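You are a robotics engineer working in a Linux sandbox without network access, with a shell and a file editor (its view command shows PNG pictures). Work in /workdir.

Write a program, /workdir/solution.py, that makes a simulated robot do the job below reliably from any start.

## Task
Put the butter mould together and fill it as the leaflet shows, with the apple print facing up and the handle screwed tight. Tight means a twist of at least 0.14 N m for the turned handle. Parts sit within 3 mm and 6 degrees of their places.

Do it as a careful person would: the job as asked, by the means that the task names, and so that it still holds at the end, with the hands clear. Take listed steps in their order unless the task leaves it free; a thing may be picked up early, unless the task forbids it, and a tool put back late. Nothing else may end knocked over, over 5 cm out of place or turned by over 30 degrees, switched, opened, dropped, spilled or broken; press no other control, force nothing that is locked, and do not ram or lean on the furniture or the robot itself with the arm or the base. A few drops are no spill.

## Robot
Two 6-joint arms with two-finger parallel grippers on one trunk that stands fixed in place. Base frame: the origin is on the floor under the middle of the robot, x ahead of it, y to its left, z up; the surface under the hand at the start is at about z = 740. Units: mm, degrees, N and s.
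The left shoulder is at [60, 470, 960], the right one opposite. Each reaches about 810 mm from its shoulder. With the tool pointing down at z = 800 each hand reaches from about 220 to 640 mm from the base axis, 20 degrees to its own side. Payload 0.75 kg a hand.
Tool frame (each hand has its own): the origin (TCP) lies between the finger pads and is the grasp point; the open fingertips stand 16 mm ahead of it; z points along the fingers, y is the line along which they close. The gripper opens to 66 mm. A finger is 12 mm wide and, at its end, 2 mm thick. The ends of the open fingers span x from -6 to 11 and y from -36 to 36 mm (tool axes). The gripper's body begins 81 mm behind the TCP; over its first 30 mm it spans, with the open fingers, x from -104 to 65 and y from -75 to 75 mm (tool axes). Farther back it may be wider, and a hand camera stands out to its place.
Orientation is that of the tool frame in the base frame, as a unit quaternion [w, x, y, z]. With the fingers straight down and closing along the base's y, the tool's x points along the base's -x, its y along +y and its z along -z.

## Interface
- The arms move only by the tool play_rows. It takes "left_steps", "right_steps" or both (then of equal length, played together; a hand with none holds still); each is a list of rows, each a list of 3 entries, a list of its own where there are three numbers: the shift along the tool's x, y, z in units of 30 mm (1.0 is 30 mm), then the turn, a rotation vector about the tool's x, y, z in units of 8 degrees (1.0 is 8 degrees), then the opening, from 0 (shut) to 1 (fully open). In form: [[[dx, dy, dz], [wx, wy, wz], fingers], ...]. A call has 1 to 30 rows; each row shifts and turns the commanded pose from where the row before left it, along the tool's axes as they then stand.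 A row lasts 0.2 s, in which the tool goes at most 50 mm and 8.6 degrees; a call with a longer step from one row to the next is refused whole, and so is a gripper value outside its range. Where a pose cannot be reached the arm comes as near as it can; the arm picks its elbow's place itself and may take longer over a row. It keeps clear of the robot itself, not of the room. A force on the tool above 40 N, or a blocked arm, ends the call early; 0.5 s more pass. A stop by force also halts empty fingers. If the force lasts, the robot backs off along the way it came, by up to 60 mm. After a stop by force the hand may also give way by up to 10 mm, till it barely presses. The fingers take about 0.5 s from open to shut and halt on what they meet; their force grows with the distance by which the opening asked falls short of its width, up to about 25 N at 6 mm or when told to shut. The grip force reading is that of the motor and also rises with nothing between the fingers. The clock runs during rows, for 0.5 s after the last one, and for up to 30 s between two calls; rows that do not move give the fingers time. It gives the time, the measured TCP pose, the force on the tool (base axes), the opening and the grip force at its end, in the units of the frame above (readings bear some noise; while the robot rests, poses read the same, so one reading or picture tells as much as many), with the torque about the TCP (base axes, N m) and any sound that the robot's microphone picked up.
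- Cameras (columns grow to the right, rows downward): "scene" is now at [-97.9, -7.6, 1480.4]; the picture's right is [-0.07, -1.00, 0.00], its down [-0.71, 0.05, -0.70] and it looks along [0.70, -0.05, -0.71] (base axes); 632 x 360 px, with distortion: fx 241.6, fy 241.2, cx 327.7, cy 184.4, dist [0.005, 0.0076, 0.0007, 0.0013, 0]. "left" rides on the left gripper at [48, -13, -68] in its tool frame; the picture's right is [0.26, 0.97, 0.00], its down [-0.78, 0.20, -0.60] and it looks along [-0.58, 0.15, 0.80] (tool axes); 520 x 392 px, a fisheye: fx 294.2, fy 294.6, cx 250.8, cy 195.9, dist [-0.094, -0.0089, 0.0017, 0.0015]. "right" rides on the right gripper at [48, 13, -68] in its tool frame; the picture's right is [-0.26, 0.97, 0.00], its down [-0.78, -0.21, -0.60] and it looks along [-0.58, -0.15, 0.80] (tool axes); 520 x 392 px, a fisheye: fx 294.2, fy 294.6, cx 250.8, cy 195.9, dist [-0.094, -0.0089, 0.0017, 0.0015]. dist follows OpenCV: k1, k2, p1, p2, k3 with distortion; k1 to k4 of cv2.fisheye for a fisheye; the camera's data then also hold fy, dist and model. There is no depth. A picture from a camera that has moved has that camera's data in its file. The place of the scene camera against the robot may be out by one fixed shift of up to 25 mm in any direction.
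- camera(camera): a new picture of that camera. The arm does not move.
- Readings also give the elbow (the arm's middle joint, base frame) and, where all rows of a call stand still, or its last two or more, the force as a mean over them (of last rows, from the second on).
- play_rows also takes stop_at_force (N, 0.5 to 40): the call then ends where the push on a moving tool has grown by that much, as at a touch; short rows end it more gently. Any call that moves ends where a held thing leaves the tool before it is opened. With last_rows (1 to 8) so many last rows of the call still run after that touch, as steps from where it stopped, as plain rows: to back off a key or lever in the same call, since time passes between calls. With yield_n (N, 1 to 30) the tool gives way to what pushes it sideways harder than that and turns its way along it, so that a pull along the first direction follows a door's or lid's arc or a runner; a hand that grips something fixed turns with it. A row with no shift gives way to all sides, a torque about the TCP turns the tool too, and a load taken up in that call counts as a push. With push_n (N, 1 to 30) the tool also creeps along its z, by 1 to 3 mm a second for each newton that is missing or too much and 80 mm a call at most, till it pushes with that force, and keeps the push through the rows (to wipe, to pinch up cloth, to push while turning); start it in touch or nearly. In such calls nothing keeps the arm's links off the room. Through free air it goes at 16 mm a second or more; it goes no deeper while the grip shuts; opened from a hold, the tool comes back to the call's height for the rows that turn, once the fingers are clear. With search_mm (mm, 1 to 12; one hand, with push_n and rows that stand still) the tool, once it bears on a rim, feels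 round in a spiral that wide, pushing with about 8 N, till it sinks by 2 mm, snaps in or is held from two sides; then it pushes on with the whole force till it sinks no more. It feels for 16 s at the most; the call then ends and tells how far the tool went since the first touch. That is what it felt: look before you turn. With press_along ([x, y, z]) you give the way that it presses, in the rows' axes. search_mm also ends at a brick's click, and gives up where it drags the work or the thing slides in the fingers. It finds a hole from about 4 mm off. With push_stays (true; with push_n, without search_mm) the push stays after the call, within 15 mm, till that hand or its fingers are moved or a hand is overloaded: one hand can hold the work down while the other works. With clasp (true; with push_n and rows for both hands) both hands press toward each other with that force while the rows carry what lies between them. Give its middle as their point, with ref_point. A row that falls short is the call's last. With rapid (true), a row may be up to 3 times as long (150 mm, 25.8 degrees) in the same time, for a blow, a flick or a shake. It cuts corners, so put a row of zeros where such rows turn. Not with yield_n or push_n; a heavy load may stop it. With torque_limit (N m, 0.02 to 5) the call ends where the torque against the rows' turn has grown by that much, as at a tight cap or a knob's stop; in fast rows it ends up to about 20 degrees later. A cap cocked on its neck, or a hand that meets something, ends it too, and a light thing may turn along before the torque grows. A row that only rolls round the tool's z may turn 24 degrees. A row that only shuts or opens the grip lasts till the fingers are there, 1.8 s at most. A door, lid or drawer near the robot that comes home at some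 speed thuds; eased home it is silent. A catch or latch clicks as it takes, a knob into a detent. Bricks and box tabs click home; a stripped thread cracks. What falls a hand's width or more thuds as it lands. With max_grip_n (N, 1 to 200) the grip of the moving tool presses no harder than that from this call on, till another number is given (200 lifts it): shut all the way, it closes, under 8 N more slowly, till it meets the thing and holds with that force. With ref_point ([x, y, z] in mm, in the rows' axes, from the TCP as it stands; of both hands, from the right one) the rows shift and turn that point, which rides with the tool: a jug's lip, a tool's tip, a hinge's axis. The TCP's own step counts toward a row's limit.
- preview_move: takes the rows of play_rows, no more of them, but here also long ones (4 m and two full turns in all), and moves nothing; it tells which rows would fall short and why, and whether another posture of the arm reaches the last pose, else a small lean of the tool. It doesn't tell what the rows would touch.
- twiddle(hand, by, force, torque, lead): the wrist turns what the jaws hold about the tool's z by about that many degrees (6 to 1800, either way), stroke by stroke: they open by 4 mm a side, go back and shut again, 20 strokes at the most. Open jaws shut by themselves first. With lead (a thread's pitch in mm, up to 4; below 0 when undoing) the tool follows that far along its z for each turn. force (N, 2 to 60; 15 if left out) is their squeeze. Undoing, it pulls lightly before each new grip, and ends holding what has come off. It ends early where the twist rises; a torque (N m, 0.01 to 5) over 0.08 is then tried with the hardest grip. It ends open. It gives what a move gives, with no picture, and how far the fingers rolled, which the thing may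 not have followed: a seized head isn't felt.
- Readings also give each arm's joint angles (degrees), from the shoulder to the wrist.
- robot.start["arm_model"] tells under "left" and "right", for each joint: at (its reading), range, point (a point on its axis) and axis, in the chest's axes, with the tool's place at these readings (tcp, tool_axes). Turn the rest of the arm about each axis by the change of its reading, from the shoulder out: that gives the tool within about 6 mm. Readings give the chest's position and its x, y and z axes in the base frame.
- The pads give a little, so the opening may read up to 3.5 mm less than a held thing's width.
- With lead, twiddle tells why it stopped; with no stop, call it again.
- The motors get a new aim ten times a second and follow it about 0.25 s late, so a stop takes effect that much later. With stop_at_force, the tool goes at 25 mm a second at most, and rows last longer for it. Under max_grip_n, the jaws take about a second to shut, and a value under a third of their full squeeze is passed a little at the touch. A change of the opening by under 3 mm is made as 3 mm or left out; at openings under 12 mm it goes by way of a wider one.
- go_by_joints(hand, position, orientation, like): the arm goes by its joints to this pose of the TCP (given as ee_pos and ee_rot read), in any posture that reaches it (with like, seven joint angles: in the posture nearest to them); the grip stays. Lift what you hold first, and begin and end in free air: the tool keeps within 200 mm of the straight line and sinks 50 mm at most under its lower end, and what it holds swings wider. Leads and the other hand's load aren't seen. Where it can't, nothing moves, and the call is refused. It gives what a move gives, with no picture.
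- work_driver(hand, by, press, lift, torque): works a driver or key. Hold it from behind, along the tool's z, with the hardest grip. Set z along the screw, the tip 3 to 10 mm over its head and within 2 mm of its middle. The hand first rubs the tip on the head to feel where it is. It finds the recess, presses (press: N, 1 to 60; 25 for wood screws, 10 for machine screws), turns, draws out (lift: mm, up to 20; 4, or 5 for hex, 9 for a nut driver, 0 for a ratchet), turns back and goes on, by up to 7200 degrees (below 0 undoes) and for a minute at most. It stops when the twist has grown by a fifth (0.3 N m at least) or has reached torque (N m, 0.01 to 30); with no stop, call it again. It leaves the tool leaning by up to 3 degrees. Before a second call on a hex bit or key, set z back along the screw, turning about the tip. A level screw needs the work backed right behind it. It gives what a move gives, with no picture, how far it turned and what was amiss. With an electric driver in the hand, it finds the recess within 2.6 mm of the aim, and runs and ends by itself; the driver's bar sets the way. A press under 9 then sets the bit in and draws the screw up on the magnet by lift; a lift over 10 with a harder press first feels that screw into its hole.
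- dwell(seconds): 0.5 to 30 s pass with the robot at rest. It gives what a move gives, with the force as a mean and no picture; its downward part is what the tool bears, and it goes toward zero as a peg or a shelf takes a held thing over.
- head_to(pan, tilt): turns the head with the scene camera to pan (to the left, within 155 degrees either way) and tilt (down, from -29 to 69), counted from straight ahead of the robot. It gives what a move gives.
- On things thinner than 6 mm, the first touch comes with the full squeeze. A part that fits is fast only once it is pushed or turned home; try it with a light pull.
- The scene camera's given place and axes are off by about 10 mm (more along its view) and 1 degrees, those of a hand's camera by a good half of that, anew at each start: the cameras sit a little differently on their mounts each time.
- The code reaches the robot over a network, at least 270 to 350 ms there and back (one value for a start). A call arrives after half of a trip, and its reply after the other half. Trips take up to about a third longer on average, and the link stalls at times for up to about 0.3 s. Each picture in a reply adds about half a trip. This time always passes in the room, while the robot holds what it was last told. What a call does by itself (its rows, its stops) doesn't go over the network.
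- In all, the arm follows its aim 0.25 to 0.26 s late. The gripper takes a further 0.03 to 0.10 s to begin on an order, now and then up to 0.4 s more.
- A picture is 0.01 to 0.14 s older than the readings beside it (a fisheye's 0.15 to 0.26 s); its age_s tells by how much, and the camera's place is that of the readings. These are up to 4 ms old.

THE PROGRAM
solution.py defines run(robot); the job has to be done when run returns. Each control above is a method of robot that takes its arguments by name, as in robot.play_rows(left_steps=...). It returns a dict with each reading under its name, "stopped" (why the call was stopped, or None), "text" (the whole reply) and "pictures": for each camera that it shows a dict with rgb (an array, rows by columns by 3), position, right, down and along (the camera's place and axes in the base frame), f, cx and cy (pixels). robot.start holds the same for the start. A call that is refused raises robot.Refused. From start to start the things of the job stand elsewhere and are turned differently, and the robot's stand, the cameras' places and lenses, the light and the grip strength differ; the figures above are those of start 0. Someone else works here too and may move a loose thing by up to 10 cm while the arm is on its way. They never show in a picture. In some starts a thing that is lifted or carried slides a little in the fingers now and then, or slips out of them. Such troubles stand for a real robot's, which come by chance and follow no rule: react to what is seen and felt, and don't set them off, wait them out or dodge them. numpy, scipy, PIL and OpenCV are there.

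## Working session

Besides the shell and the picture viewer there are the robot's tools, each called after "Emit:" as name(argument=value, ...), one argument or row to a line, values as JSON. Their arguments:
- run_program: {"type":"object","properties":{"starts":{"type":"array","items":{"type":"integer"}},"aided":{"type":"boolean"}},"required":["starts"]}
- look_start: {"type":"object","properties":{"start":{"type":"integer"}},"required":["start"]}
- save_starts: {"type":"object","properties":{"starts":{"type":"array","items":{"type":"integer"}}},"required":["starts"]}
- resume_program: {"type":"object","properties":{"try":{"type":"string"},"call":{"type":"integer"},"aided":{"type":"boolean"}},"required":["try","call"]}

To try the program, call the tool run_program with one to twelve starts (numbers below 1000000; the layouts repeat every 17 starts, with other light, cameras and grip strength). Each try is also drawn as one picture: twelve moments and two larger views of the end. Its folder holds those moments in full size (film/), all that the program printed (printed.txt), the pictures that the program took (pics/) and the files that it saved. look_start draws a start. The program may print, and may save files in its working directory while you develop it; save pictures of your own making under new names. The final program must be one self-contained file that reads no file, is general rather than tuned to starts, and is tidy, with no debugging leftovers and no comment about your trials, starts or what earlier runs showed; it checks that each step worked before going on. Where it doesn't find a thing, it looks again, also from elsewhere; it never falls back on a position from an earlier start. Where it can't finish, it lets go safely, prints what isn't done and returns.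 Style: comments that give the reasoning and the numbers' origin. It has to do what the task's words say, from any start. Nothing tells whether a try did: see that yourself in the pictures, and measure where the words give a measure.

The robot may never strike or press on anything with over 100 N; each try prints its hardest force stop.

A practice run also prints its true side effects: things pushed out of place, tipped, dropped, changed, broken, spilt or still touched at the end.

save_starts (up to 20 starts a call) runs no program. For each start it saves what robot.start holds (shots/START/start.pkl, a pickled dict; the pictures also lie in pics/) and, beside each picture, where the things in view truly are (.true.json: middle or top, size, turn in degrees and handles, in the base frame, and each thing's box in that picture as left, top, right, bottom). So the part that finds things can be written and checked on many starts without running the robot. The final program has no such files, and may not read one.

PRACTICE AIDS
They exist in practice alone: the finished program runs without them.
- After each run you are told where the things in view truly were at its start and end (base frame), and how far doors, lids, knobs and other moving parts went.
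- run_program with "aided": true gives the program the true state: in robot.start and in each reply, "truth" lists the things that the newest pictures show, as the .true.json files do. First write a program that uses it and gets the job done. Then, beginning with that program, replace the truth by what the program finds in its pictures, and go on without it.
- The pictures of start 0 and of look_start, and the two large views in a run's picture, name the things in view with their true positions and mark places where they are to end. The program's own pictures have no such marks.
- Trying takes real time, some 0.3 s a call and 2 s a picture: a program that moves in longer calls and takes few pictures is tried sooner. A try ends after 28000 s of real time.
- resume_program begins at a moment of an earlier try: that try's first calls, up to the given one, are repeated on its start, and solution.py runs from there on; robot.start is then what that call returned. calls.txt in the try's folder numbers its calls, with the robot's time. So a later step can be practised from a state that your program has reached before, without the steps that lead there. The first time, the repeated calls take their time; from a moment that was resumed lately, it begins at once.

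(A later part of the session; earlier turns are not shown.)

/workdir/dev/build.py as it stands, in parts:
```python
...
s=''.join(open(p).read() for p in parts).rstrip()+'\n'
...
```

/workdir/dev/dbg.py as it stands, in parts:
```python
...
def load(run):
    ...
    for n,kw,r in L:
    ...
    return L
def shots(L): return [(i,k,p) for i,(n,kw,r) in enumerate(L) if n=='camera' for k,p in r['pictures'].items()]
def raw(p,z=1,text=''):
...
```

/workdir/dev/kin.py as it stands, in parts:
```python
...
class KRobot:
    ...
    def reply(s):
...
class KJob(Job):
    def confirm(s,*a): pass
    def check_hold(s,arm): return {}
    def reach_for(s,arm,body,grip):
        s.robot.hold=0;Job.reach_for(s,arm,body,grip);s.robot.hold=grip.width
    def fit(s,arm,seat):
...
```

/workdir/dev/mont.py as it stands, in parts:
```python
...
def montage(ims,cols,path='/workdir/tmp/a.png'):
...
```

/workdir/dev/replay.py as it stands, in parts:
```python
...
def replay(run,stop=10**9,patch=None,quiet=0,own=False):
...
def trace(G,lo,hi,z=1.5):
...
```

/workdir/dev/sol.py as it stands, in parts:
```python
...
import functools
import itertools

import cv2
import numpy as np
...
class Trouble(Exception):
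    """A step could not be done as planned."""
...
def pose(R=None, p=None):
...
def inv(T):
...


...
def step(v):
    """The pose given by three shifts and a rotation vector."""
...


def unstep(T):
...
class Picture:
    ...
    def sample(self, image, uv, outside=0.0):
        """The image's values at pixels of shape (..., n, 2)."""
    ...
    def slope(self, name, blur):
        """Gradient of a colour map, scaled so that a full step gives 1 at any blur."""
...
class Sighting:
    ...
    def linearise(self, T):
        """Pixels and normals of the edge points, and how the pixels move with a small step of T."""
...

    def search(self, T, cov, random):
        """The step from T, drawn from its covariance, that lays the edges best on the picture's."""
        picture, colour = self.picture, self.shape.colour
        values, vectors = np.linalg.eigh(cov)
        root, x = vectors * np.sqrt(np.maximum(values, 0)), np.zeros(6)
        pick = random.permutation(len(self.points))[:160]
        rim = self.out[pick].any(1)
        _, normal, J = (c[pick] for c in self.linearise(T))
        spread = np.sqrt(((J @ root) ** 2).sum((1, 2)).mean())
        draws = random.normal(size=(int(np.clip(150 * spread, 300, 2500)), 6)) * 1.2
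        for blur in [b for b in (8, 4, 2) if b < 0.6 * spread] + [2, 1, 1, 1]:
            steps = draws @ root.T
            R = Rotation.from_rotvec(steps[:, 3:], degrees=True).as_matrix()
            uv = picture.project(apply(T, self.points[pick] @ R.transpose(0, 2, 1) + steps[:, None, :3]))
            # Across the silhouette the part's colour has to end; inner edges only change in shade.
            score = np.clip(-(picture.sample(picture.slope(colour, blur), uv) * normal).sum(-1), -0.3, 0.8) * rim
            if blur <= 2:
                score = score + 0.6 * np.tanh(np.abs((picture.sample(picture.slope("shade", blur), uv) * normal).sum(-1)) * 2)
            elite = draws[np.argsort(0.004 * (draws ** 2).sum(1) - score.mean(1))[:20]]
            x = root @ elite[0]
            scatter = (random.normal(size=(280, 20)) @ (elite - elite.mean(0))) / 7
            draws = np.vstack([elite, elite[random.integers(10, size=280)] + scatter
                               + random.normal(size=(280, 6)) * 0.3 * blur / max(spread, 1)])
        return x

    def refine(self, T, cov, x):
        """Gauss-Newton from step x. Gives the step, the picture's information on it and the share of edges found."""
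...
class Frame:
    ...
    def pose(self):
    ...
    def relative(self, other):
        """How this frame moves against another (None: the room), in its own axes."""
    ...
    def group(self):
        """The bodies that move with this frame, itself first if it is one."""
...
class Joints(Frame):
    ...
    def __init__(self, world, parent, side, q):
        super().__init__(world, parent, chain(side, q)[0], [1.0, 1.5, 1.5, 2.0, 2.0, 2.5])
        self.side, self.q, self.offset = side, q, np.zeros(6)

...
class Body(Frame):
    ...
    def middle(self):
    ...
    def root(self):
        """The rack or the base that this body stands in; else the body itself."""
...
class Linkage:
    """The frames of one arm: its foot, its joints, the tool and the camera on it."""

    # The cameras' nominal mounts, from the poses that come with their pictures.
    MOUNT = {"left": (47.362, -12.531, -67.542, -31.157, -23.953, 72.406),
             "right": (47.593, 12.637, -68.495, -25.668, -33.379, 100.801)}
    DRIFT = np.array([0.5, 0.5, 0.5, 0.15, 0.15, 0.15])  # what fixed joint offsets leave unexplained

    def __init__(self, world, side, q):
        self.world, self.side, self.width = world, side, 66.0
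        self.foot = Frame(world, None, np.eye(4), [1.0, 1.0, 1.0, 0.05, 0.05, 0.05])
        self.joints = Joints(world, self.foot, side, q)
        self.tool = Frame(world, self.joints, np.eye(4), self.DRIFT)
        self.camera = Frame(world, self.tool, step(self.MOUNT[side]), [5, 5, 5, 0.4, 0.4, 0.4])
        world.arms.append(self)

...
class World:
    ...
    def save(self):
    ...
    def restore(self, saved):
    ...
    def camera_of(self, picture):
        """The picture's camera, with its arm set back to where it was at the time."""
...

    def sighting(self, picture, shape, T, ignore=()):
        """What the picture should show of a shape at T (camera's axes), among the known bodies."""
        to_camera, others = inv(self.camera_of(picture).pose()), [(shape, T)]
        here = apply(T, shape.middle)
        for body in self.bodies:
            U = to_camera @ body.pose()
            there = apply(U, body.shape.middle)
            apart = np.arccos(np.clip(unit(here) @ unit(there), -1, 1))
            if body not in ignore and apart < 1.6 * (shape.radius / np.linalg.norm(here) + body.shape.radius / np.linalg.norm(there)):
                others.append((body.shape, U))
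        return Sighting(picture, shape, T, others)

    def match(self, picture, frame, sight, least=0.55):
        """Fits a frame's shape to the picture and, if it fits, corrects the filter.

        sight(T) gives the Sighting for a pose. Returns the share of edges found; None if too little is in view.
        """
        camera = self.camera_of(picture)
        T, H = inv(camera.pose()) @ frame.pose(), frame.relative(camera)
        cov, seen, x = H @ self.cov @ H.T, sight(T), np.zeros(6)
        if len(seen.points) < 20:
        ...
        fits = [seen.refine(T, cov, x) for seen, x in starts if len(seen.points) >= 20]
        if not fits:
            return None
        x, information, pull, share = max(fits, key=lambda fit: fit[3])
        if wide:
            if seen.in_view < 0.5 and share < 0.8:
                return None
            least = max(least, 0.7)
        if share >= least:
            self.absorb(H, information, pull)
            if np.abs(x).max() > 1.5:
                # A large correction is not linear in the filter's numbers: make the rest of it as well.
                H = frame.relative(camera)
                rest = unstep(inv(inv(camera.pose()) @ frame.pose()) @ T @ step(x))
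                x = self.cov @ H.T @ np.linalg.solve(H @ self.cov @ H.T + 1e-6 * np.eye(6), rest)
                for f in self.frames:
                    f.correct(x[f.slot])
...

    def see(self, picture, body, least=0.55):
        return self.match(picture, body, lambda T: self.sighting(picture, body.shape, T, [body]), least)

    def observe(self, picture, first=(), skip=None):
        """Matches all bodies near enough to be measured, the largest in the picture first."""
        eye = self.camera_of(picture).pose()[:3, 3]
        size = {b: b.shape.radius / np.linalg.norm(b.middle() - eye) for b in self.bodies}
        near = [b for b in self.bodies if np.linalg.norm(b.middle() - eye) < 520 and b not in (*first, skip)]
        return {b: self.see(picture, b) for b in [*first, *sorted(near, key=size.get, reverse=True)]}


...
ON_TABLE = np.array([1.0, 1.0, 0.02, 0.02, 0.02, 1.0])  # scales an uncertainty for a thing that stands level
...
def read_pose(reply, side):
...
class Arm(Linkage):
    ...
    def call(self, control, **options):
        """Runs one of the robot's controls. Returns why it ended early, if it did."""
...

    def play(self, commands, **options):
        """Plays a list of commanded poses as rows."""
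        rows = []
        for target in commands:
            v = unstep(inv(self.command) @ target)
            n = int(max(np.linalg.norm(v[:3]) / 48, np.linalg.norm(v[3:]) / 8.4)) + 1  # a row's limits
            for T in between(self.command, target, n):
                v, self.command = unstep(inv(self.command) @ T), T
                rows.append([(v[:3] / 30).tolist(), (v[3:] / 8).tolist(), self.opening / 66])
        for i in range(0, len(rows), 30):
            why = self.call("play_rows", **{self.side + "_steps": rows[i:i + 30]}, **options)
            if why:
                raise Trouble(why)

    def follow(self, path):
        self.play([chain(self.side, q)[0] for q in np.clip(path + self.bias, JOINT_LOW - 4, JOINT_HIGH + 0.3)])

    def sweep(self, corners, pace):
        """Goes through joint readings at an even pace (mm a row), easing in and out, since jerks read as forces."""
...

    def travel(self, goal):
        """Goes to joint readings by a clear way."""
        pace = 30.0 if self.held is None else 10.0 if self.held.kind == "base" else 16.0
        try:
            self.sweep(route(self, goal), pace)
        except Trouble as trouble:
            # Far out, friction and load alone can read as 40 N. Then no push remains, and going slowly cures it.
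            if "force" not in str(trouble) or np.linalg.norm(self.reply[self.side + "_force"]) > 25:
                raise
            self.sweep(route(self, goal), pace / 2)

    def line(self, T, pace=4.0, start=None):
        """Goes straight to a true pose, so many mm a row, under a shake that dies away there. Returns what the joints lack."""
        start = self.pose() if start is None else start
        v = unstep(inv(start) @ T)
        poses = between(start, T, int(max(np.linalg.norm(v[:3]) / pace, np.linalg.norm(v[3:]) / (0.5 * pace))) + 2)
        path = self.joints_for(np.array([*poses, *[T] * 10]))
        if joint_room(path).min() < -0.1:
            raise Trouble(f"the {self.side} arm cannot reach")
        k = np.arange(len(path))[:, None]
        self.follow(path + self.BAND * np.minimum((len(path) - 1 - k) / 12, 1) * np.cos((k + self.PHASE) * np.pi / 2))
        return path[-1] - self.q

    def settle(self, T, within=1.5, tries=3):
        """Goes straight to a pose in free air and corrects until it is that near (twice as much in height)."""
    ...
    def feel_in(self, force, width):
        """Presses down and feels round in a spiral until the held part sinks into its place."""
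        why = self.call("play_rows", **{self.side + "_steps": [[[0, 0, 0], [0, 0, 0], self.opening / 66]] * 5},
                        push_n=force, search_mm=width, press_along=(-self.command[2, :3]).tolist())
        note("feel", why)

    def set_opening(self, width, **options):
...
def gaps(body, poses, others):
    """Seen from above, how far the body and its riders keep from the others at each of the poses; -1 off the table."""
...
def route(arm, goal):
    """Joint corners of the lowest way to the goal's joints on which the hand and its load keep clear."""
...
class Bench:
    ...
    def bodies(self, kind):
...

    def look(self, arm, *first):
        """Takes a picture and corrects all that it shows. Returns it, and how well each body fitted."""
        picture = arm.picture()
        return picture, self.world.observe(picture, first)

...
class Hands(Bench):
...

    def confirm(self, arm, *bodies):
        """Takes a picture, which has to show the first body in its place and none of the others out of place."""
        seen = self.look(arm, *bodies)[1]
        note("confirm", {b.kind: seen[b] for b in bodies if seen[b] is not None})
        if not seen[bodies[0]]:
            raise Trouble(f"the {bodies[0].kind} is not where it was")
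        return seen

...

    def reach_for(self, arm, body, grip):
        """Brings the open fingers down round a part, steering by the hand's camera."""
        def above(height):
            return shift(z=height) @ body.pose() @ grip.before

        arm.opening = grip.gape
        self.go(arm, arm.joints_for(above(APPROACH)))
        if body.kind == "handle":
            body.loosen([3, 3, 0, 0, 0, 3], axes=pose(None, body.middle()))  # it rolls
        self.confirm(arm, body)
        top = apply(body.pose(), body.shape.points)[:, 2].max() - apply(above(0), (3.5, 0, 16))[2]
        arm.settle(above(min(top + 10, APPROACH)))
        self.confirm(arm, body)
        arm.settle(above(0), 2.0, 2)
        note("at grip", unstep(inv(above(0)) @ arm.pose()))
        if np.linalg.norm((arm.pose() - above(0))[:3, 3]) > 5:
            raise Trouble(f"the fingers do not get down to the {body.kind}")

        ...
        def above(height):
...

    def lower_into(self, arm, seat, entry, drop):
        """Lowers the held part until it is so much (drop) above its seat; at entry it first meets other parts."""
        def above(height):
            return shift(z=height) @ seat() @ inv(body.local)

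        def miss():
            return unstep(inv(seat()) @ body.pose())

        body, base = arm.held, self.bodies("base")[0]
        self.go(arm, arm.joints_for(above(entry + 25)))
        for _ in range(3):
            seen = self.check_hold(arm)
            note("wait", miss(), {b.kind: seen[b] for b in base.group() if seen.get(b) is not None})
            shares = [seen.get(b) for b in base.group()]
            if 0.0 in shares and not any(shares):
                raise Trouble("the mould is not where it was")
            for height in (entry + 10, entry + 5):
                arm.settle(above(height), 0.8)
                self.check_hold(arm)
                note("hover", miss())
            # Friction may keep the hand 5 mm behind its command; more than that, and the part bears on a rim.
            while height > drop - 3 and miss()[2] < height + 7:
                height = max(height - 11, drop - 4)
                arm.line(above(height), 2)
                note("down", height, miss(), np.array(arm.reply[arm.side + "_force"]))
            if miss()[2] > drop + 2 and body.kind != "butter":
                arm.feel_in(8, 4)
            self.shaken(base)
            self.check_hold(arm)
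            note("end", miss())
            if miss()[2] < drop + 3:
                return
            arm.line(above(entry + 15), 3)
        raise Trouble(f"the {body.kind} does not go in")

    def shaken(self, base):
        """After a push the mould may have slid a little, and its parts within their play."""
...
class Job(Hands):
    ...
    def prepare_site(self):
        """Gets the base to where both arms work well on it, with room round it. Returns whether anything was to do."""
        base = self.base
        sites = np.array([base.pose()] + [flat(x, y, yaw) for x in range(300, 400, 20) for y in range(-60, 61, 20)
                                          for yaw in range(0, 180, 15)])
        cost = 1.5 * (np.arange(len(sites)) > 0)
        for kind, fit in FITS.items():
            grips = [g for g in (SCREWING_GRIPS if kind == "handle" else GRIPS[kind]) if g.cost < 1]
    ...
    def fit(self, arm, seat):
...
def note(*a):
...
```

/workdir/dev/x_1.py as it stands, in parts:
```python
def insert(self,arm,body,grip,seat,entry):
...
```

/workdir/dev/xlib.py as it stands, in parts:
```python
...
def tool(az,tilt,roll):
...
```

```bash
cd /workdir && cat > dev/ed.py <<'E'
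def sub(path,a,b,n=1):
    path='/workdir/'+path;s=open(path).read();assert s.count(a)>=1,(path,a);open(path,'w').write(s.replace(a,b,n))
def between(path,a,b,new):
    "replace from the start of a up to the start of b"
    path='/workdir/'+path;s=open(path).read();i=s.index(a);j=s.index(b,i) if b else len(s);open(path,'w').write(s[:i]+new+s[j:])
E
python - <<'E'
import sys;sys.path.insert(0,'dev')
from ed import *
sub('src/d_world.py','[1.0, 1.5, 1.5, 2.0, 2.0, 2.5]','[1.0, 0.8, 0.8, 2.5, 2.5, 2.5]')
sub('src/d_world.py','[1.0, 1.0, 1.0, 0.05, 0.05, 0.05]','[9.0, 3.0, 2.5, 0.25, 0.35, 0.1]')
sub('src/d_world.py','DRIFT = np.array([0.5, 0.5, 0.5, 0.15, 0.15, 0.15])','DRIFT = np.array([0.7, 0.7, 0.7, 0.17, 0.17, 0.17])')
sub('src/c_vision.py','''    def search(self, T, cov, random):
        """The step from T, drawn from its covariance, that lays the edges best on the picture's."""''','''    def search(self, T, cov, random, by_colour):
        """The step from T, drawn from its covariance, that lays the edges best on the picture's.

        Against the table the part's colour leads it best; wood on wood shows in shade only.
        """''')
sub('src/c_vision.py','''        for blur in [b for b in (8, 4, 2) if b < 0.6 * spread] + [2, 1, 1, 1]:''','''        for blur in [b for b in ((8, 4, 2) if by_colour else (2,)) if b < 0.6 * spread] + [2, 1, 1, 1]:''')
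sub('src/c_vision.py','''            score = np.clip(-(picture.sample(picture.slope(colour, blur), uv) * normal).sum(-1), -0.3, 0.8) * rim
''','''            score = np.clip(-(picture.sample(picture.slope(colour, blur), uv) * normal).sum(-1), -0.3, 0.8) * rim * by_colour
''')
sub('src/c_vision.py',"int(np.clip(150 * spread, 300, 2500))","int(np.clip(150 * spread, 300, 2500)) * (1 if by_colour else 2)")
between('src/d_world.py','    def match(self','        if share >= least:','''    def match(self, picture, frame, sight, least=0.55, present=False):
        """Fits a frame's shape to the picture and, if it fits, corrects the filter.

        sight(T) gives the Sighting for a pose; present says that the thing is known to be in view.
        Returns the share of edges found; None if too little is in view.
        """
        camera = self.camera_of(picture)
        T, H = inv(camera.pose()) @ frame.pose(), frame.relative(camera)
        cov, seen = H @ self.cov @ H.T, sight(T)
        if len(seen.points) < 20:
            return None
        _, normal, J = seen.linearise(T)
        spread = np.sqrt(np.einsum("nij,jk,nik->n", J, cov, J).mean())  # in pixels
        # A search over 5 pixels and 3 mm wide can mistake one edge for another unless most of the shape is in view.
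        wide = spread > 5 and np.trace(cov[:3, :3]) + np.trace(cov[3:, 3:]) * np.radians(seen.shape.radius / 2) ** 2 > 3 ** 2
        doubtful = wide and not present
        fits = [seen.refine(T, cov, np.zeros(6))] if spread < 12 or present else []
        if spread > 1.2 and (not doubtful or seen.in_view >= 0.5):
            for by_colour in (True, False, False) if present and wide else (True, False) if present else (True,):
                x = seen.search(T, cov, self.random, by_colour)
                there = sight(T @ step(x))
                if len(there.points) >= 20:
                    fits.append(there.refine(T, cov, x))
        if not fits:
            return None
        x, information, pull, share = max(fits, key=lambda fit: fit[3])
        if doubtful:
            if seen.in_view < 0.5 and share < 0.8:
                return None
            least = max(least, 0.7)
''')
between('src/d_world.py','    def see(self','    def observe','''    def see(self, picture, body, least=0.55, present=False):
        return self.match(picture, body, lambda T: self.sighting(picture, body.shape, T, [body]), least, present)

    def follow(self, picture, body, loosen, plays, enough):
        """Matches a body that may have moved. loosen(play) widens the search for each of the plays in turn, until
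        the fit is good enough; a wider search has to fit clearly better. Returns the share of edges found."""
        before, best = self.save(), (0.0, 0.0, None)
        for k, play in enumerate(plays):
            loosen(play)
            share = self.see(picture, body, 0.55 + 0.06 * k, present=True) or 0.0
            if share - 0.05 * k > best[0]:
                best = share - 0.05 * k, share, self.save()
            self.restore(before)
            if best[1] >= enough:
                break
        self.restore(best[2] or before)
        return best[1]

''')
sub('src/d_world.py','''    def observe(self, picture, first=(), skip=None):
        """Matches all bodies near enough to be measured, the largest in the picture first."""''','''    def observe(self, picture, skip=None):
        """Matches all bodies near enough to be measured, the largest in the picture first."""''')
sub('src/d_world.py',"and b not in (*first, skip)]","and b is not skip]")
sub('src/d_world.py',"for b in [*first, *sorted(near, key=size.get, reverse=True)]}","for b in sorted(near, key=size.get, reverse=True)}")
sub('src/h_job.py',"def look(self, arm, *first):","def look(self, arm):")
sub('src/h_job.py',"self.world.observe(picture, first)","self.world.observe(picture)")
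between('src/h_job.py','    def confirm(','    def reach_for','''    def locate(self, picture, body):
        """Matches a body, allowing for a nudge to it or to what it stands in, and for an arm that reads worse than usual."""
        def loosen(play):
            picture.arm.tool.loosen(min(play, 3) * np.array([1, 1, 1, 0.15, 0.15, 0.15]))
            body.root().loosen(play * ON_TABLE * [1, 1, 1, 1, 1, 0.7], axes=pose(None, body.root().middle()))
            if body.parent:
                body.loosen(min(play, 2) * np.array([0.5, 0.5, 0.3, 1.5, 1.5, 0.5]))

        return self.world.follow(picture, body, loosen, (0, 3, 10), 0.75)

    def confirm(self, arm, body):
        """Takes a picture, which has to show the body about where it is expected."""
        picture, was = arm.picture(), inv(arm.pose()) @ body.pose()
        share = self.locate(picture, body)
        note("confirm", body.kind, share, unstep(inv(was) @ inv(arm.pose()) @ body.pose()))
        self.world.observe(picture, skip=body)
        if not share:
            raise Trouble(f"the {body.kind} is not where it was")

    def check_hold(self, arm):
        """Measures how the part sits in the fingers, between which it may have slid or swung."""
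        def loosen(play):
            arm.held.loosen(play * np.array([1, 0, 1, 0, 1.3, 0]) + [0, 0.1, 0, 0.2, 0, 0.2], axes=arm.pose())

        if arm.width < arm.grip.width - 5:
            raise Trouble(f"the {arm.held.kind} has slipped out")
        picture = arm.picture()
        share = self.world.follow(picture, arm.held, loosen, (0.7, 4, 10), 0.93)
        note("hold", share, unstep(inv(arm.held.local @ arm.grip.after)))
        if not share:
            raise Trouble(f"the {arm.held.kind} is not seen in the hand")
        return picture

''')
sub('src/h_job.py','''            seen = self.check_hold(arm)
            note("wait", miss(), {b.kind: seen[b] for b in base.group() if seen.get(b) is not None})
            shares = [seen.get(b) for b in base.group()]
            if 0.0 in shares and not any(shares):
                raise Trouble("the mould is not where it was")
            for height in (entry + 10, entry + 5):
                arm.settle(above(height), 0.8)
                self.check_hold(arm)
''','''            self.check_mould(arm)
            note("wait", miss())
            for height in (entry + 10, entry + 5):
                arm.settle(above(height), 0.8)
                self.check_mould(arm)
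''')
sub('src/h_job.py','''            if miss()[2] > drop + 2 and body.kind != "butter":
                arm.feel_in(8, 4)
            self.shaken(base)
            self.check_hold(arm)
''','''            if miss()[2] > drop + 2 and body.kind != "butter":
                arm.feel_in(8, 4)
            self.shaken(base)
            self.check_mould(arm)
''')
sub('src/h_job.py','''    def lower_into(''','''    def check_mould(self, arm):
        """Measures the held part and the mould under it in one picture."""
        picture, base = self.check_hold(arm), self.bodies("base")[0]
        seen = self.world.observe(picture, skip=arm.held)
        shares = {body: seen[body] for body in base.group() if seen.get(body) is not None}
        note("mould", [(b.kind, round(float(s), 2)) for b, s in shares.items()])
        if shares and not any(shares.values()):
            if not any(self.locate(picture, body) for body in shares):
                raise Trouble("the mould is not where it was")
            self.world.observe(picture, skip=arm.held)

    def lower_into(''')
# arm
between('src/f_arm.py','    def play(self','    def follow(','''    def play(self, commands, pace=1.0, **options):
        """Plays a list of commanded poses as rows."""
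        rows, poses = [], []
        for target in commands:
            v = unstep(inv(self.command) @ target)
            n = int(max(np.linalg.norm(v[:3]) / 48, np.linalg.norm(v[3:]) / 8.4) / pace) + 1  # a row's limits
            for T in between(self.command, target, n):
                v, self.command = unstep(inv(self.command) @ T), T
                rows.append([(v[:3] / 30).tolist(), (v[3:] / 8).tolist(), self.opening / 66])
                poses.append(T)
        for i in range(0, len(rows), 30):
            why = self.call("play_rows", **{self.side + "_steps": rows[i:i + 30]}, **options)
            stop = re.match(r"stopped in row (\\d+).*force on the tool passed", why or "")
            if stop and pace > 0.1:
                # Far out, friction and load alone can read as 40 N; going on slowly cures that.
                note("FORCE", why[:18], self.side, self.q)
                return self.play(poses[i + int(stop[1]) - 1:], 0.12 if pace == 1 else 0.06, **options)
            if why:
                raise Trouble(why)

''')
between('src/f_arm.py','    def travel(','    def line(','''    def travel(self, goal):
        """Goes to joint readings by a clear way."""
        self.sweep(route(self, goal), 10.0 if self.laden() else 16.0 if self.held else 30.0)

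    def laden(self):
        return self.held is not None and self.held.kind == "base"

''')
sub('src/f_arm.py','''        k = np.arange(len(path))[:, None]
        self.follow(path + self.BAND *''','''        k, band = np.arange(len(path))[:, None], self.BAND * (0.4 if self.laden() else 1.0)
        self.follow(path + band *''')
sub('src/f_arm.py','''        note("feel", why)
''','''        note("feel", why and why[28:70], self.reply.get(f"the {self.side} tool went since the first touch"))
        self.anchor()

    def anchor(self):
        """After a push the robot's command is not known; a stop at the lightest touch sets it to the measured pose."""
        if self.adrift:
            why = self.call("play_rows", **{self.side + "_steps": [[(-self.command[2, :3] / 30).tolist(), [0, 0, 0], self.opening / 66]] * 6},
                            stop_at_force=0.5)
            note("anchor", why and why[:50], self.adrift)
            if not why:
                self.command = read_pose(self.reply, self.side)
''')
sub('src/a_geometry.py','import itertools\n','import itertools\nimport re\n')
sub('src/i_steps.py','''        base = self.base
        sites =''','''        base = self.base
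        if self.site is not None and np.linalg.norm((base.pose() - self.site)[:3, 3]) < 12 and abs(base.pose()[:3, 0] @ self.site[:3, 0]) > 0.99:
            if gaps(base, base.pose()[None], self.world.bodies)[0] > 8:
                return False
        sites =''')
sub('dev/kin.py',"    def check_hold(s,arm): return {}\n","    def check_hold(s,arm): return {}\n    def check_mould(s,arm): return {}\n")
E
grep -n "check_hold" src/*.py
cat > dev/t7.py <<'E'
"benchmark: recover the held part's pose after a made-up slide"
from replay import *
run=sys.argv[1];rng=np.random.default_rng(0);res={}
def patch(G):
    c0=G['Hands'].check_hold
    def check(s,arm):
        r=c0(s,arm);p=G['PICS'][G['F'].i];W=s.world;saved=W.save();good=arm.held.local.copy()
        for k in range(3):
            v=np.array([1,0,1,0,1.3,0])*rng.uniform(-5,5,6);arm.held.local=step(v)@good
            loosen=lambda play:arm.held.loosen(play*np.array([1,0,1,0,1.3,0])+[0,.1,0,.2,0,.2],axes=arm.pose())
            import dbg as D
            for o,c in [(W,'World')]+[(f,type(f).__name__) for f in W.frames]: pass
            share=NEW(W,p,arm.held,loosen);e=unstep(inv(good)@arm.held.local)
            ok=np.abs(e).max()<1.3;res.setdefault(arm.held.kind,[]).append(ok)
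            if not ok: print(G['F'].i,arm.held.kind,round(share,2),v[[0,2,4]],e)
            W.restore(saved)
        return r
    G['Hands'].check_hold=check
    for n in('match','see','follow'): setattr(G['World'],n+'_new',getattr(sol.World,n))
import sol
def NEW(W,p,b,loosen):
    cls=type(W);old={n:getattr(cls,n,None) for n in('match','see','follow','sighting')}
    for n in old: setattr(cls,n,getattr(sol.World,n))
    try: return W.follow(p,b,loosen,(0.7,4,10),0.93)
    finally:
        for n,f in old.items(): setattr(cls,n,f)
t=time.time();replay(run,int(sys.argv[2]),patch,10**9,own=True);print({k:(sum(v),len(v)) for k,v in res.items()},time.time()-t)
E
sh dev/b.sh; python dev/t7.py 021_start11 245
```

```text
src/h_job.py:160:    def check_hold(self, arm):
src/h_job.py:211:        self.check_hold(arm)
src/h_job.py:227:        self.check_hold(arm)
src/h_job.py:259:        picture, base = self.check_hold(arm), self.bodies("base")[0]
169 side 0.96 [-4.1 -3.  -0.1] [ 1.9  0.1 -0.2 -0.   0.6  0.2]
169 side 0.95 [-3.2  3.   4.1] [ 2.8  0.1 -0.4  0.   0.9  0.3]
177 side 0.87 [ 4.1  3.6 -2.7] [-1.6 -0.1 -0.  -0.1 -0.8 -0.2]
skipped 191Traceback (most recent call last):
  File "/workdir/dev/t7.py", line 27, in <module>
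    t=time.time();replay(run,int(sys.argv[2]),patch,10**9,own=True);print({k:(sum(v),len(v)) for k,v in res.items()},time.time()-t)
                  ~~~~~~^^^^^^^^^^^^^^^^^^^^^^^^^^^^^^^^^^^^^^^^^^^
  File "/workdir/dev/replay.py", line 32, in replay
    try: G['run'](F)
         ~~~~~~~~^^^
  File "solution.py", line 1749, in run
    return r
    
  File "solution.py", line 1656, in advance
    fixed[0] = False
            ^^^^^^^^
  File "solution.py", line 1628, in deliver
    holds, poses = GRIPS[member.kind] + SLIDING_GRIPS.get(member.kind, []), slides @ member.pose()
    ^^^^^^^^^^^^^^^^^^^^^^^^^^
  File "solution.py", line 1371, in pick
  File "solution.py", line 1356, in reach_for
  File "solution.py", line 1329, in confirm
    def forget(self, body):
               ^^^^^^^^^^^^
  File "solution.py", line 1232, in look
  File "solution.py", line 965, in picture
    raise Trouble(f"the {self.side} arm cannot reach")
                  ^^^^^^^^^^^^^^^^^^^^^^^^^^^^^^^^^^^^
KeyError: 'left'
```

```bash
cd /workdir && (python dev/t7.py 021_start11 178 2>&1 | tail -12 & python dev/t7.py 021_start14 149 2>&1 | tail; wait); python dev/replay.py 021_start14 151 155 1 2>&1 | grep -E "print|hold|TROU" | cut -c1-150
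```

```text
{'base': (np.int64(18), 18), 'print': (np.int64(3), 3)} 51.36431407928467
169 side 0.96 [-4.1 -3.  -0.1] [ 1.9  0.1 -0.2 -0.   0.6  0.2]
169 side 0.95 [-3.2  3.   4.1] [ 2.8  0.1 -0.4  0.   0.9  0.3]
177 side 0.87 [ 4.1  3.6 -2.7] [-1.6 -0.1 -0.  -0.1 -0.8 -0.2]
{'base': (np.int64(18), 18), 'print': (np.int64(15), 15), 'side': (np.int64(12), 15)} 56.96573281288147
```

Emit:
run_program(
  starts=[11,14],
)

```text
start 11: the program ran to its end; ended at 1551 s after 463 calls; force stops 0; side effects: butter clamp is still touched; picture: runs/023_start11/film.png
truly, at the start (base frame, mm): mould base middle [449.0, 53.0, 756.0], turned -178.0 degrees; apple print board middle [451.0, 317.0, 746.0], turned 7.0 degrees; grooved side middle [564.0, 354.0, 786.0], turned -105.0 degrees; end board middle [568.0, -199.0, 781.0], turned 3.0 degrees; mould clamp middle [664.0, -327.0, 759.0], turned 95.0 degrees; grooved side middle [618.0, 340.0, 786.0], turned 75.0 degrees; end board middle [619.0, -197.0, 781.0], turned 3.0 degrees; mould clamp middle [566.0, -398.0, 759.0], turned -49.0 degrees; butter block middle [318.0, -191.0, 762.0], turned -145.0 degrees; pressing board middle [461.0, 496.0, 755.0], turned 108.0 degrees; turned handle middle [449.0, -62.0, 757.0], turned 72.0 degrees; butter slate middle [445.0, -170.0, 743.0], turned -90.0 degrees; short rack middle [593.0, -198.0, 750.0], turned -87.0 degrees
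truly, at the end (base frame, mm): mould base middle [291.0, 2.0, 756.0], turned -76.0 degrees; apple print board middle [291.0, 3.0, 770.0], turned -76.0 degrees; grooved side middle [331.0, 13.0, 792.0], turned 104.0 degrees; end board middle [306.0, -52.0, 798.0], turned -77.0 degrees; mould clamp middle [272.0, 76.0, 859.0], turned -75.0 degrees; grooved side middle [250.0, -8.0, 792.0], turned -76.0 degrees; end board middle [278.0, 57.0, 798.0], turned -77.0 degrees; mould clamp middle [566.0, -398.0, 759.0], turned -49.0 degrees; butter block middle [318.0, -191.0, 762.0], turned -145.0 degrees; pressing board middle [461.0, 496.0, 755.0], turned 108.0 degrees; turned handle middle [449.0, -62.0, 757.0], turned 72.0 degrees; butter slate middle [445.0, -170.0, 743.0], turned -90.0 degrees; long rack middle [583.0, 349.0, 750.0], turned -104.0 degrees; short rack middle [591.0, -193.0, 750.0], turned -103.0 degrees
[118] TROUBLE the fingers do not get down to the side
[295] TROUBLE the end does not go in
[395] TROUBLE the clamp does not go in
[463] TROUBLE the clamp does not go in

start 14: the program ran to its end; ended at 1449 s after 461 calls; force stops 0; side effects: butter handle is still touched; picture: runs/023_start14/film.png
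truly, at the start (base frame, mm): mould base middle [517.0, 34.0, 756.0], turned 164.0 degrees; apple print board middle [457.0, 332.0, 746.0], turned -63.0 degrees; grooved side middle [585.0, 245.0, 786.0], turned -70.0 degrees; end board middle [632.0, -192.0, 781.0], turned -32.0 degrees; mould clamp middle [582.0, -338.0, 759.0], turned 70.0 degrees; grooved side middle [637.0, 264.0, 786.0], turned 110.0 degrees; end board middle [676.0, -220.0, 781.0], turned -32.0 degrees; mould clamp middle [303.0, -179.0, 759.0], turned -168.0 degrees; butter block middle [470.0, -190.0, 769.0], turned -164.0 degrees; pressing board middle [289.0, 317.0, 755.0], turned -140.0 degrees; turned handle middle [419.0, -416.0, 757.0], turned -166.0 degrees; butter slate middle [466.0, -151.0, 743.0], turned -107.0 degrees; short rack middle [654.0, -206.0, 750.0], turned -122.0 degrees
truly, at the end (base frame, mm): mould base middle [317.0, 7.0, 756.0], turned 164.0 degrees; apple print board middle [317.0, 7.0, 770.0], turned -16.0 degrees; grooved side middle [285.0, 619.0, 778.0], turned -113.0 degrees; end board middle [368.0, 668.0, 745.0], turned -7.0 degrees; mould clamp middle [405.0, 497.0, 745.0], turned 128.0 degrees; grooved side middle [330.0, 538.0, 746.0], turned 38.0 degrees; end board middle [184.0, 632.0, 745.0], turned 118.0 degrees; mould clamp middle [199.0, 478.0, 745.0], turned -176.0 degrees; butter block middle [397.0, 102.0, 762.0], turned 3.0 degrees; pressing board middle [392.0, 182.0, 755.0], turned -4.0 degrees; turned handle middle [316.0, 8.0, 861.0], turned 164.0 degrees; butter slate middle [466.0, -151.0, 743.0], turned -107.0 degrees; long rack middle [606.0, 254.0, 750.0], turned -71.0 degrees; short rack middle [651.0, -205.0, 750.0],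 turned -122.0 degrees
[241] TROUBLE the clamp is not where it was
[461] END
```

```bash
cd /workdir; cat > dev/n.sh <<'E'
# notes of a run between two call numbers, without the routine lines
awk -v a=$2 -v b=$3 '{n=substr($1,2)+0} n>=a && n<=b' /workdir/runs/$1*/notes.txt | grep -vE "${4:- (hold|mould) }" | cut -c1-${5:-120}
E
sh dev/n.sh 023_start14 60 470 ' (hold|mould|hover|wait|at grip|gripped|find) '
```

```text
[60] site 60 [300.0 20.0 165.0] 1.56 []
[62] confirm base 0.76 [0.3 -1.3 0.9 0.1 0.0 -0.0]
[66] confirm base 0.79 [-0.2 -0.2 0.6 0.1 0.1 0.0]
[79] set down [-1.6 0.3 1.0 0.2 0.5 -0.1]
[82] confirm base 0.8 [0.1 -0.2 1.1 0.1 0.0 -0.2]
[82] plan print 0.0 left [3.5 0.0 18.5 0.0 180.0 0.0] 0
[84] confirm print 0.96 [-0.6 0.1 -0.1 -0.0 0.0 -0.0]
[88] confirm print 0.93 [-0.1 0.3 0.1 0.0 0.0 -0.0]
[103] down 3 [-0.1 0.2 3.4 -0.0 -0.2 -0.0] [-4.2 5.8 0.7]
[104] down -4 [-0.5 0.5 0.3 0.1 0.1 0.1] [-2.7 3.0 6.6]
[105] end [-0.6 0.4 0.2 0.2 0.1 0.0]
[109] confirm print 0.96 [-0.1 0.4 0.4 -0.1 0.1 -0.0]
[109] seated print [-0.3 0.4 0.3 -0.1 0.0 -0.0]
[109] plan side 0.58 left [3.7 0.0 63.5 -0.0 -160.0 -0.0] 0
[112] confirm side 0.9 [0.1 0.7 0.3 -0.2 0.1 -0.1]
[116] confirm side 0.9 [-0.1 0.2 -0.0 -0.0 0.0 -0.0]
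[133] down 16 [0.2 0.6 17.1 0.1 0.1 -0.0] [-3.2 5.2 -0.7]
[134] down 5 [-0.2 -0.3 5.4 0.1 -0.1 0.2] [-1.6 3.8 -1.4]
[135] down -4 [-2.5 1.1 0.6 0.3 0.5 -0.2] [-3.8 6.4 2.3]
[136] end [-1.4 0.5 1.1 -0.1 -0.2 0.2]
[139] confirm side 0.8 [0.6 0.3 0.3 -0.2 0.3 0.1]
[139] seated side [-0.3 0.5 0.3 -0.2 0.3 0.2]
[139] plan side 0.06 left [-3.7 0.0 64.1 179.8 -0.0 7.9] 0
[142] confirm side 0.93 [-1.3 -4.5 0.5 0.1 0.0 -0.2]
[145] confirm side 0.91 [-0.5 0.2 -0.3 0.0 -0.0 0.0]
[162] down 16 [-0.9 0.0 16.0 0.1 0.2 -0.0] [-4.9 10.1 0.0]
[163] down 5 [-0.5 0.2 6.1 -0.1 0.1 0.0] [-5.5 12.0 -0.5]
[164] down -4 [0.5 -0.9 0.5 -0.2 -0.2 -0.0] [0.3 -1.3 5.7]
[165] end [0.1 -0.7 0.6 0.0 -0.2 -0.2]
[169] confirm side 0.87 [0.5 0.2 0.7 0.4 -1.1 0.0]
[169] seated side [0.6 -0.1 0.8 0.5 -1.0 0.2]
[169] plan end 1.38 right [0.0 4.8 59.1 113.4 -113.4 25.1] 0
[173] confirm end 0.91 [2.1 -0.4 1.0 -0.0 -0.2 -0.2]
[176] confirm end 0.97 [0.3 0.6 0.6 -0.0 -0.0 -0.1]
[192] down 60 [-0.7 -0.3 59.4 -0.1 0.1 -0.1] [-2.4 -2.8 -0.6]
[193] down 49 [-0.9 1.1 48.8 0.0 0.1 0.1] [-3.8 -5.7 -1.2]
[194] down 38 [-0.4 0.3 36.3 -0.1 0.1 -0.2] [1.1 0.9 1.3]
[195] down 27 [-0.3 -0.9 26.3 -0.3 0.0 0.0] [-2.3 -1.5 -0.9]
[196] down 16 [-0.4 -0.0 15.6 -0.2 0.0 -0.0] [-3.6 -4.8 -1.0]
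[197] down 5 [-0.6 -1.0 5.0 -0.2 -0.0 -0.0] [1.1 0.2 1.2]
[198] down -4 [-2.0 -3.8 2.7 -0.9 0.3 -0.0] [0.5 0.3 7.2]
[199] feel None [1.1, 4.2, -2.6]
[200] anchor stopped in row 2 (right hand): the force on the to True
[201] end [-1.1 -7.0 2.7 -0.1 0.3 -0.6]
[204] confirm end 0.85 [-0.7 1.9 2.0 -1.3 -0.1 0.4]
[204] seated end [-1.1 -2.0 2.0 -1.1 -0.0 0.2]
[204] plan end 0.55 right [0.0 1.8 61.9 -116.4 116.4 20.5] 0
[206] confirm end 0.82 [-2.8 -0.2 0.3 0.0 0.1 0.8]
[210] confirm end 0.87 [0.1 0.0 0.2 0.1 -0.3 0.1]
[226] down 60 [0.8 -0.6 60.0 -0.1 -0.1 -0.2] [0.2 -1.9 -0.8]
[227] down 49 [0.5 -0.4 48.7 -0.1 -0.2 0.0] [-1.6 -5.5 -1.1]
[228] down 38 [0.9 1.4 38.9 0.2 -0.2 -0.0] [-1.9 -2.8 0.0]
[229] down 27 [0.9 -0.6 26.5 -0.2 -0.1 0.1] [-3.6 -5.9 -0.7]
[230] down 16 [0.8 -0.5 15.8 0.0 -0.0 0.0] [-3.4 -9.4 -0.7]
[231] down 5 [0.7 0.4 5.5 0.0 -0.2 -0.1] [-0.3 -1.0 -0.1]
[232] down -4 [1.1 2.1 1.9 0.5 -0.1 -0.1] [-4.3 -9.2 3.8]
[233] end [1.0 1.2 1.1 0.0 -0.3 -0.3]
[237] confirm end 0.85 [1.0 0.4 1.7 0.3 -0.5 -0.1]
[237] seated end [0.8 0.9 1.8 0.4 -0.5 -0.2]
[237] plan clamp 5.45 left [-0.0 -3.6 43.8 -100.8 100.8 41.8] 45
[237] nearer clamp 5.45 7.04 carry left [147.7 95.9 -0.0 -0.0 0.0 19.1] 45
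[241] confirm clamp 0.0 [-0.0 -0.0 0.0 -0.0 0.0 -0.0]
[241] TROUBLE the clamp is not where it was
[250] lost clamp
[281] plan clamp 0.0 right [0.0 3.5 42.5 -127.3 127.3 0.0] 0
[284] confirm clamp 0.9 [-0.2 1.8 0.0 0.1 -0.0 0.1]
[287] confirm clamp 0.94 [-0.0 0.1 0.6 -0.0 0.1 -0.1]
[304] down 19 [0.7 -0.4 19.7 -0.1 -0.1 -0.2] [0.2 -0.4 0.3]
[305] down 8 [0.1 0.5 10.5 0.2 0.0 -0.1] [-1.6 -3.7 0.2]
[306] down -3 [0.6 1.6 3.2 0.4 -0.1 -0.1] [-1.9 -4.3 2.5]
[307] feel None [-0.3, 1.9, -0.4]
[308] anchor stopped in row 2 (right hand): the force on the to True
[309] end [-1.4 5.0 3.4 0.4 -0.4 -0.2]
[320] down 19 [0.0 1.3 21.5 0.4 -0.0 -0.2] [2.3 5.7 1.3]
[321] down 8 [0.5 1.9 11.3 0.5 0.1 -0.2] [0.6 3.1 1.2]
[322] down -3 [0.2 3.8 3.2 0.9 0.0 -0.3] [1.8 8.1 4.9]
[323] feel None [-0.9, -1.1, -0.6]
[324] anchor stopped in row 2 (right hand): the force on the to True
[325] end [0.5 0.4 2.8 0.7 -0.2 0.1]
[329] confirm clamp 0.61 [0.2 -1.1 0.3 -1.1 0.4 -0.3]
[329] seated clamp [0.3 -0.9 0.8 -1.1 0.4 -0.1]
[329] plan clamp 0.02 right [-0.0 -2.6 43.2 124.7 124.7 -5.4] 0
[331] confirm clamp 0.82 [0.3 -0.4 0.2 -0.1 0.0 0.2]
[334] confirm clamp 0.89 [-0.3 -0.5 0.7 0.1 0.0 0.0]
[350] down 19 [0.3 -1.3 20.9 -0.1 -0.1 0.0] [-7.2 -9.9 -1.4]
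[351] down 8 [1.2 -1.4 8.6 -0.2 -0.2 0.1] [5.1 7.0 0.8]
[352] down -3 [0.6 -2.8 2.5 -0.3 0.0 0.1] [-3.4 -4.7 2.9]
[353] feel None [-1.3, -1.0, -0.3]
[354] anchor stopped in row 2 (right hand): the force on the to True
[355] end [0.2 -0.1 3.0 0.3 0.6 -0.7]
[359] confirm clamp 0.82 [-0.2 1.6 0.4 0.7 -0.7 -0.4]
[359] seated clamp [0.4 0.0 0.7 0.8 -0.7 -0.6]
[359] plan butter 0.08 right [5.2 0.0 48.0 -0.0 -170.0 -0.0] 0
[361] confirm butter 1.0 [-0.0 0.1 -0.1 0.0 -0.0 0.0]
[364] confirm butter 0.99 [-0.3 -0.0 0.4 0.0 -0.1 0.0]
[379] down 48 [0.3 0.5 49.5 0.1 0.1 -0.3] [-4.0 -9.2 -2.6]
[380] down 37 [0.9 -0.0 37.7 0.0 -0.1 0.2] [-2.6 -4.4 -2.1]
[381] down 26 [-0.9 -0.2 28.7 -0.2 0.1 -0.4] [0.8 1.4 -0.2]
[382] down 19 [-0.7 0.0 20.2 -0.1 0.1 -0.3] [-0.8 -2.7 -2.3]
[383] end [-1.5 -0.3 20.2 -0.2 0.7 -0.1]
[386] confirm butter 0.82 [0.2 -0.4 -2.0 0.5 0.1 -1.0]
[386] seated butter [-0.5 -0.6 -1.8 0.6 0.1 -1.1]
[386] plan press 0.19 left [4.5 0.0 23.6 -0.0 -175.0 -0.0] 0
[390] confirm press 0.95 [0.7 -1.1 1.0 -0.1 -0.0 0.1]
[394] confirm press 0.91 [0.2 -0.2 0.1 0.0 -0.0 0.1]
[410] down 4 [-0.8 0.8 9.6 0.4 0.4 0.4] [0.2 -0.6 1.7]
[411] down 0 [-0.5 1.0 6.3 0.5 0.4 0.0] [-1.9 4.0 -0.7]
[412] feel None [0.1, 1.5, -3.0]
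[413] anchor stopped in row 3 (left hand): the force on the too True
[414] end [-1.9 0.2 1.2 1.3 0.6 0.4]
[418] confirm press 0.93 [2.4 -0.5 -1.6 -0.2 -0.6 -0.5]
[418] seated press [1.3 -0.3 -1.2 -0.2 -0.6 -0.3]
[418] plan handle inf None
[418] nearer handle inf 1.11 carry right [-16.7 -15.3 24.8 -80.3 61.4 -80.3] 0
[422] confirm handle 0.87 [1.2 -0.9 -1.3 -0.1 -0.0 -0.0]
[425] confirm handle 0.86 [0.5 0.4 0.0 0.0 0.0 0.0]
[435] set down [0.4 -2.7 1.3 -0.1 0.3 0.8]
[438] confirm handle 0.82 [0.8 -0.2 1.6 0.1 0.0 0.7]
[438] plan handle 0.01 right [0.0 0.0 29.5 127.3 127.3 -0.0] 0
[440] confirm handle 0.75 [-0.9 -0.6 1.1 0.0 0.0 0.2]
[443] confirm handle 0.75 [-0.1 0.2 0.3 0.0 0.0 0.1]
[460] down 9 [0.1 0.0 7.5 0.1 -0.1 0.1] [-2.5 -2.4 -0.6]
[461] end [0.5 -0.2 7.4 -0.2 -0.1 -0.0]
[461] END 
```

View /workdir/runs/023_start14/film.png

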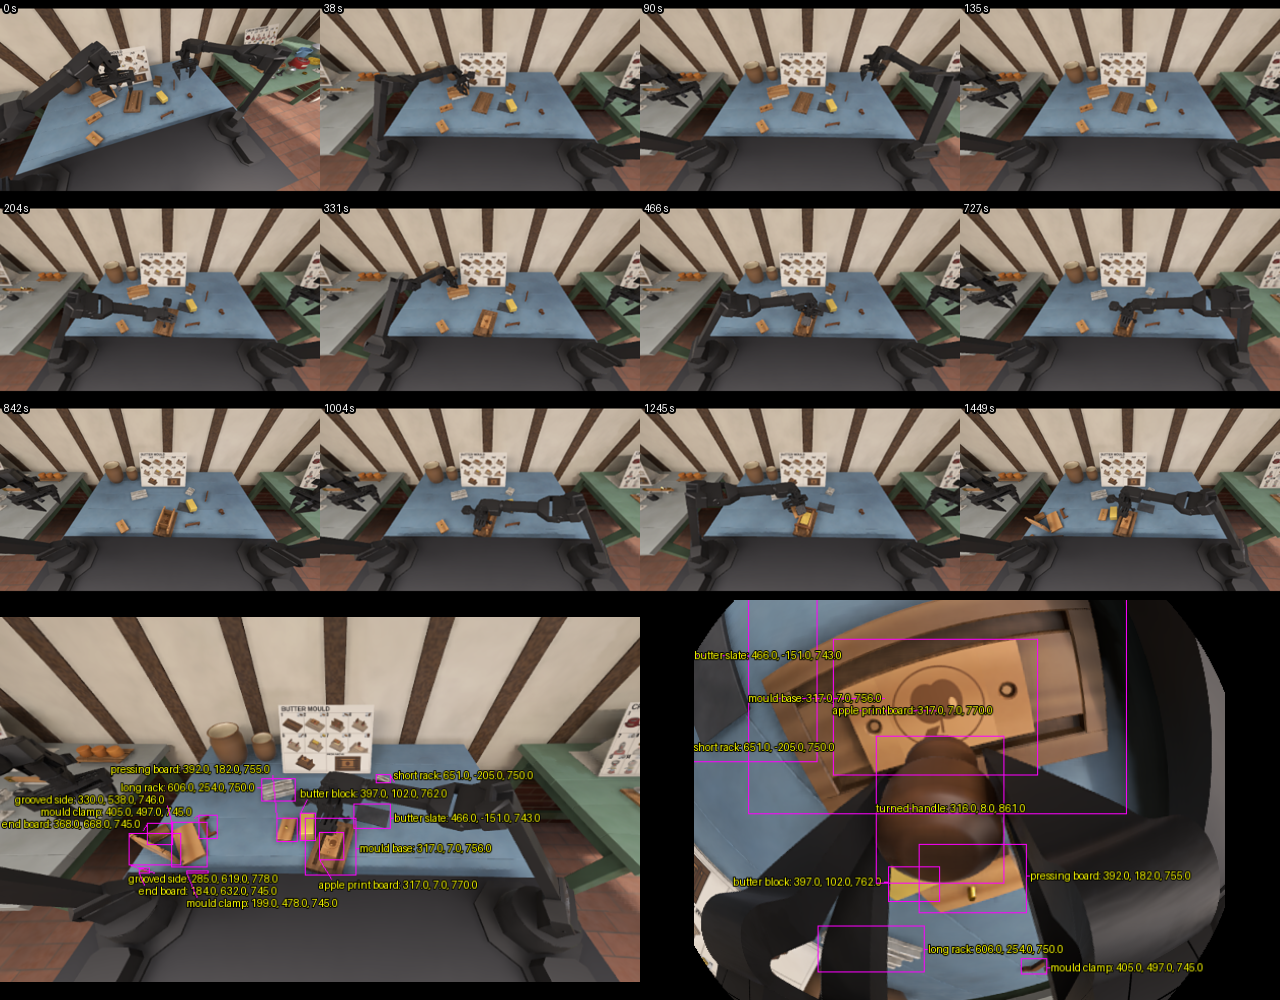

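```bash
cd /workdir && python - <<'E'
import sys;sys.path.insert(0,'dev')
from dbg import *
L=load('023_start14')
for i in range(409,421):
    n,kw,r=L[i]
    if n=='play_rows': print(i,r['left_ee_pos'],r['left_force'],r['left_gripper_width'],r['left_gripper_force'],(r['stopped'] or '')[:200],r.get('sound'))
print(L[200][2]['stopped'],[k for k in L[200][2] if k not in L[0][2]]);print([k for k in L[419][2] if k not in L[0][2]],[k for k in L[420][2] if k not in L[0][2]])
S={i:p for i,k,p in shots(L)};print([i for i in S if 300<i<420])
montage([raw(S[i],1,i) for i in (409,414,418,201,309,329)],3)
E
```

```text
410 [316.3, 16.4, 851.6] [0.2, -0.6, 1.7] 56.0 28.1  None
411 [315.9, 16.4, 848.3] [-1.9, 4.0, -0.7] 56.0 28.4  None
412 [317.0, 15.6, 842.7] [10.5, -12.4, 8.7] 56.0 27.8  None
413 [317.0, 15.8, 842.8] [-2.1, 5.1, 0.6] 56.0 27.5 stopped in row 3 (left hand): the force on the tool changed by as much as was asked; the commanded pose now lies on the row's line, as far along as the tool got None
415 [317.0, 15.7, 842.8] [1.8, -4.2, 1.4] 56.6 0.1  None
416 [312.5, 15.5, 876.7] [6.0, -11.4, -5.0] 56.8 0.0  None
417 [315.4, 16.2, 887.1] [5.0, -9.0, -5.9] 56.8 0.0  None
419 [414.0, 498.1, 981.7] [12.3, 0.7, -3.0] 56.8 0.1  None
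420 [285.3, 618.9, 990.5] [7.8, 6.2, -2.0] 56.8 0.0  None
stopped in row 2 (right hand): the force on the tool changed by as much as was asked; the commanded pose now lies on the row's line, as far along as the tool got ["right joints allow a turn about the tool's z of", 'stopped in row 2 (right hand)']
["left joints allow a turn about the tool's z of"] ["left joints allow a turn about the tool's z of"]
[303, 309, 311, 315, 319, 325, 329, 331, 334, 339, 341, 345, 349, 355, 359, 361, 364, 369, 372, 376, 378, 383, 386, 390, 394, 398, 401, 405, 409, 414, 418]
```

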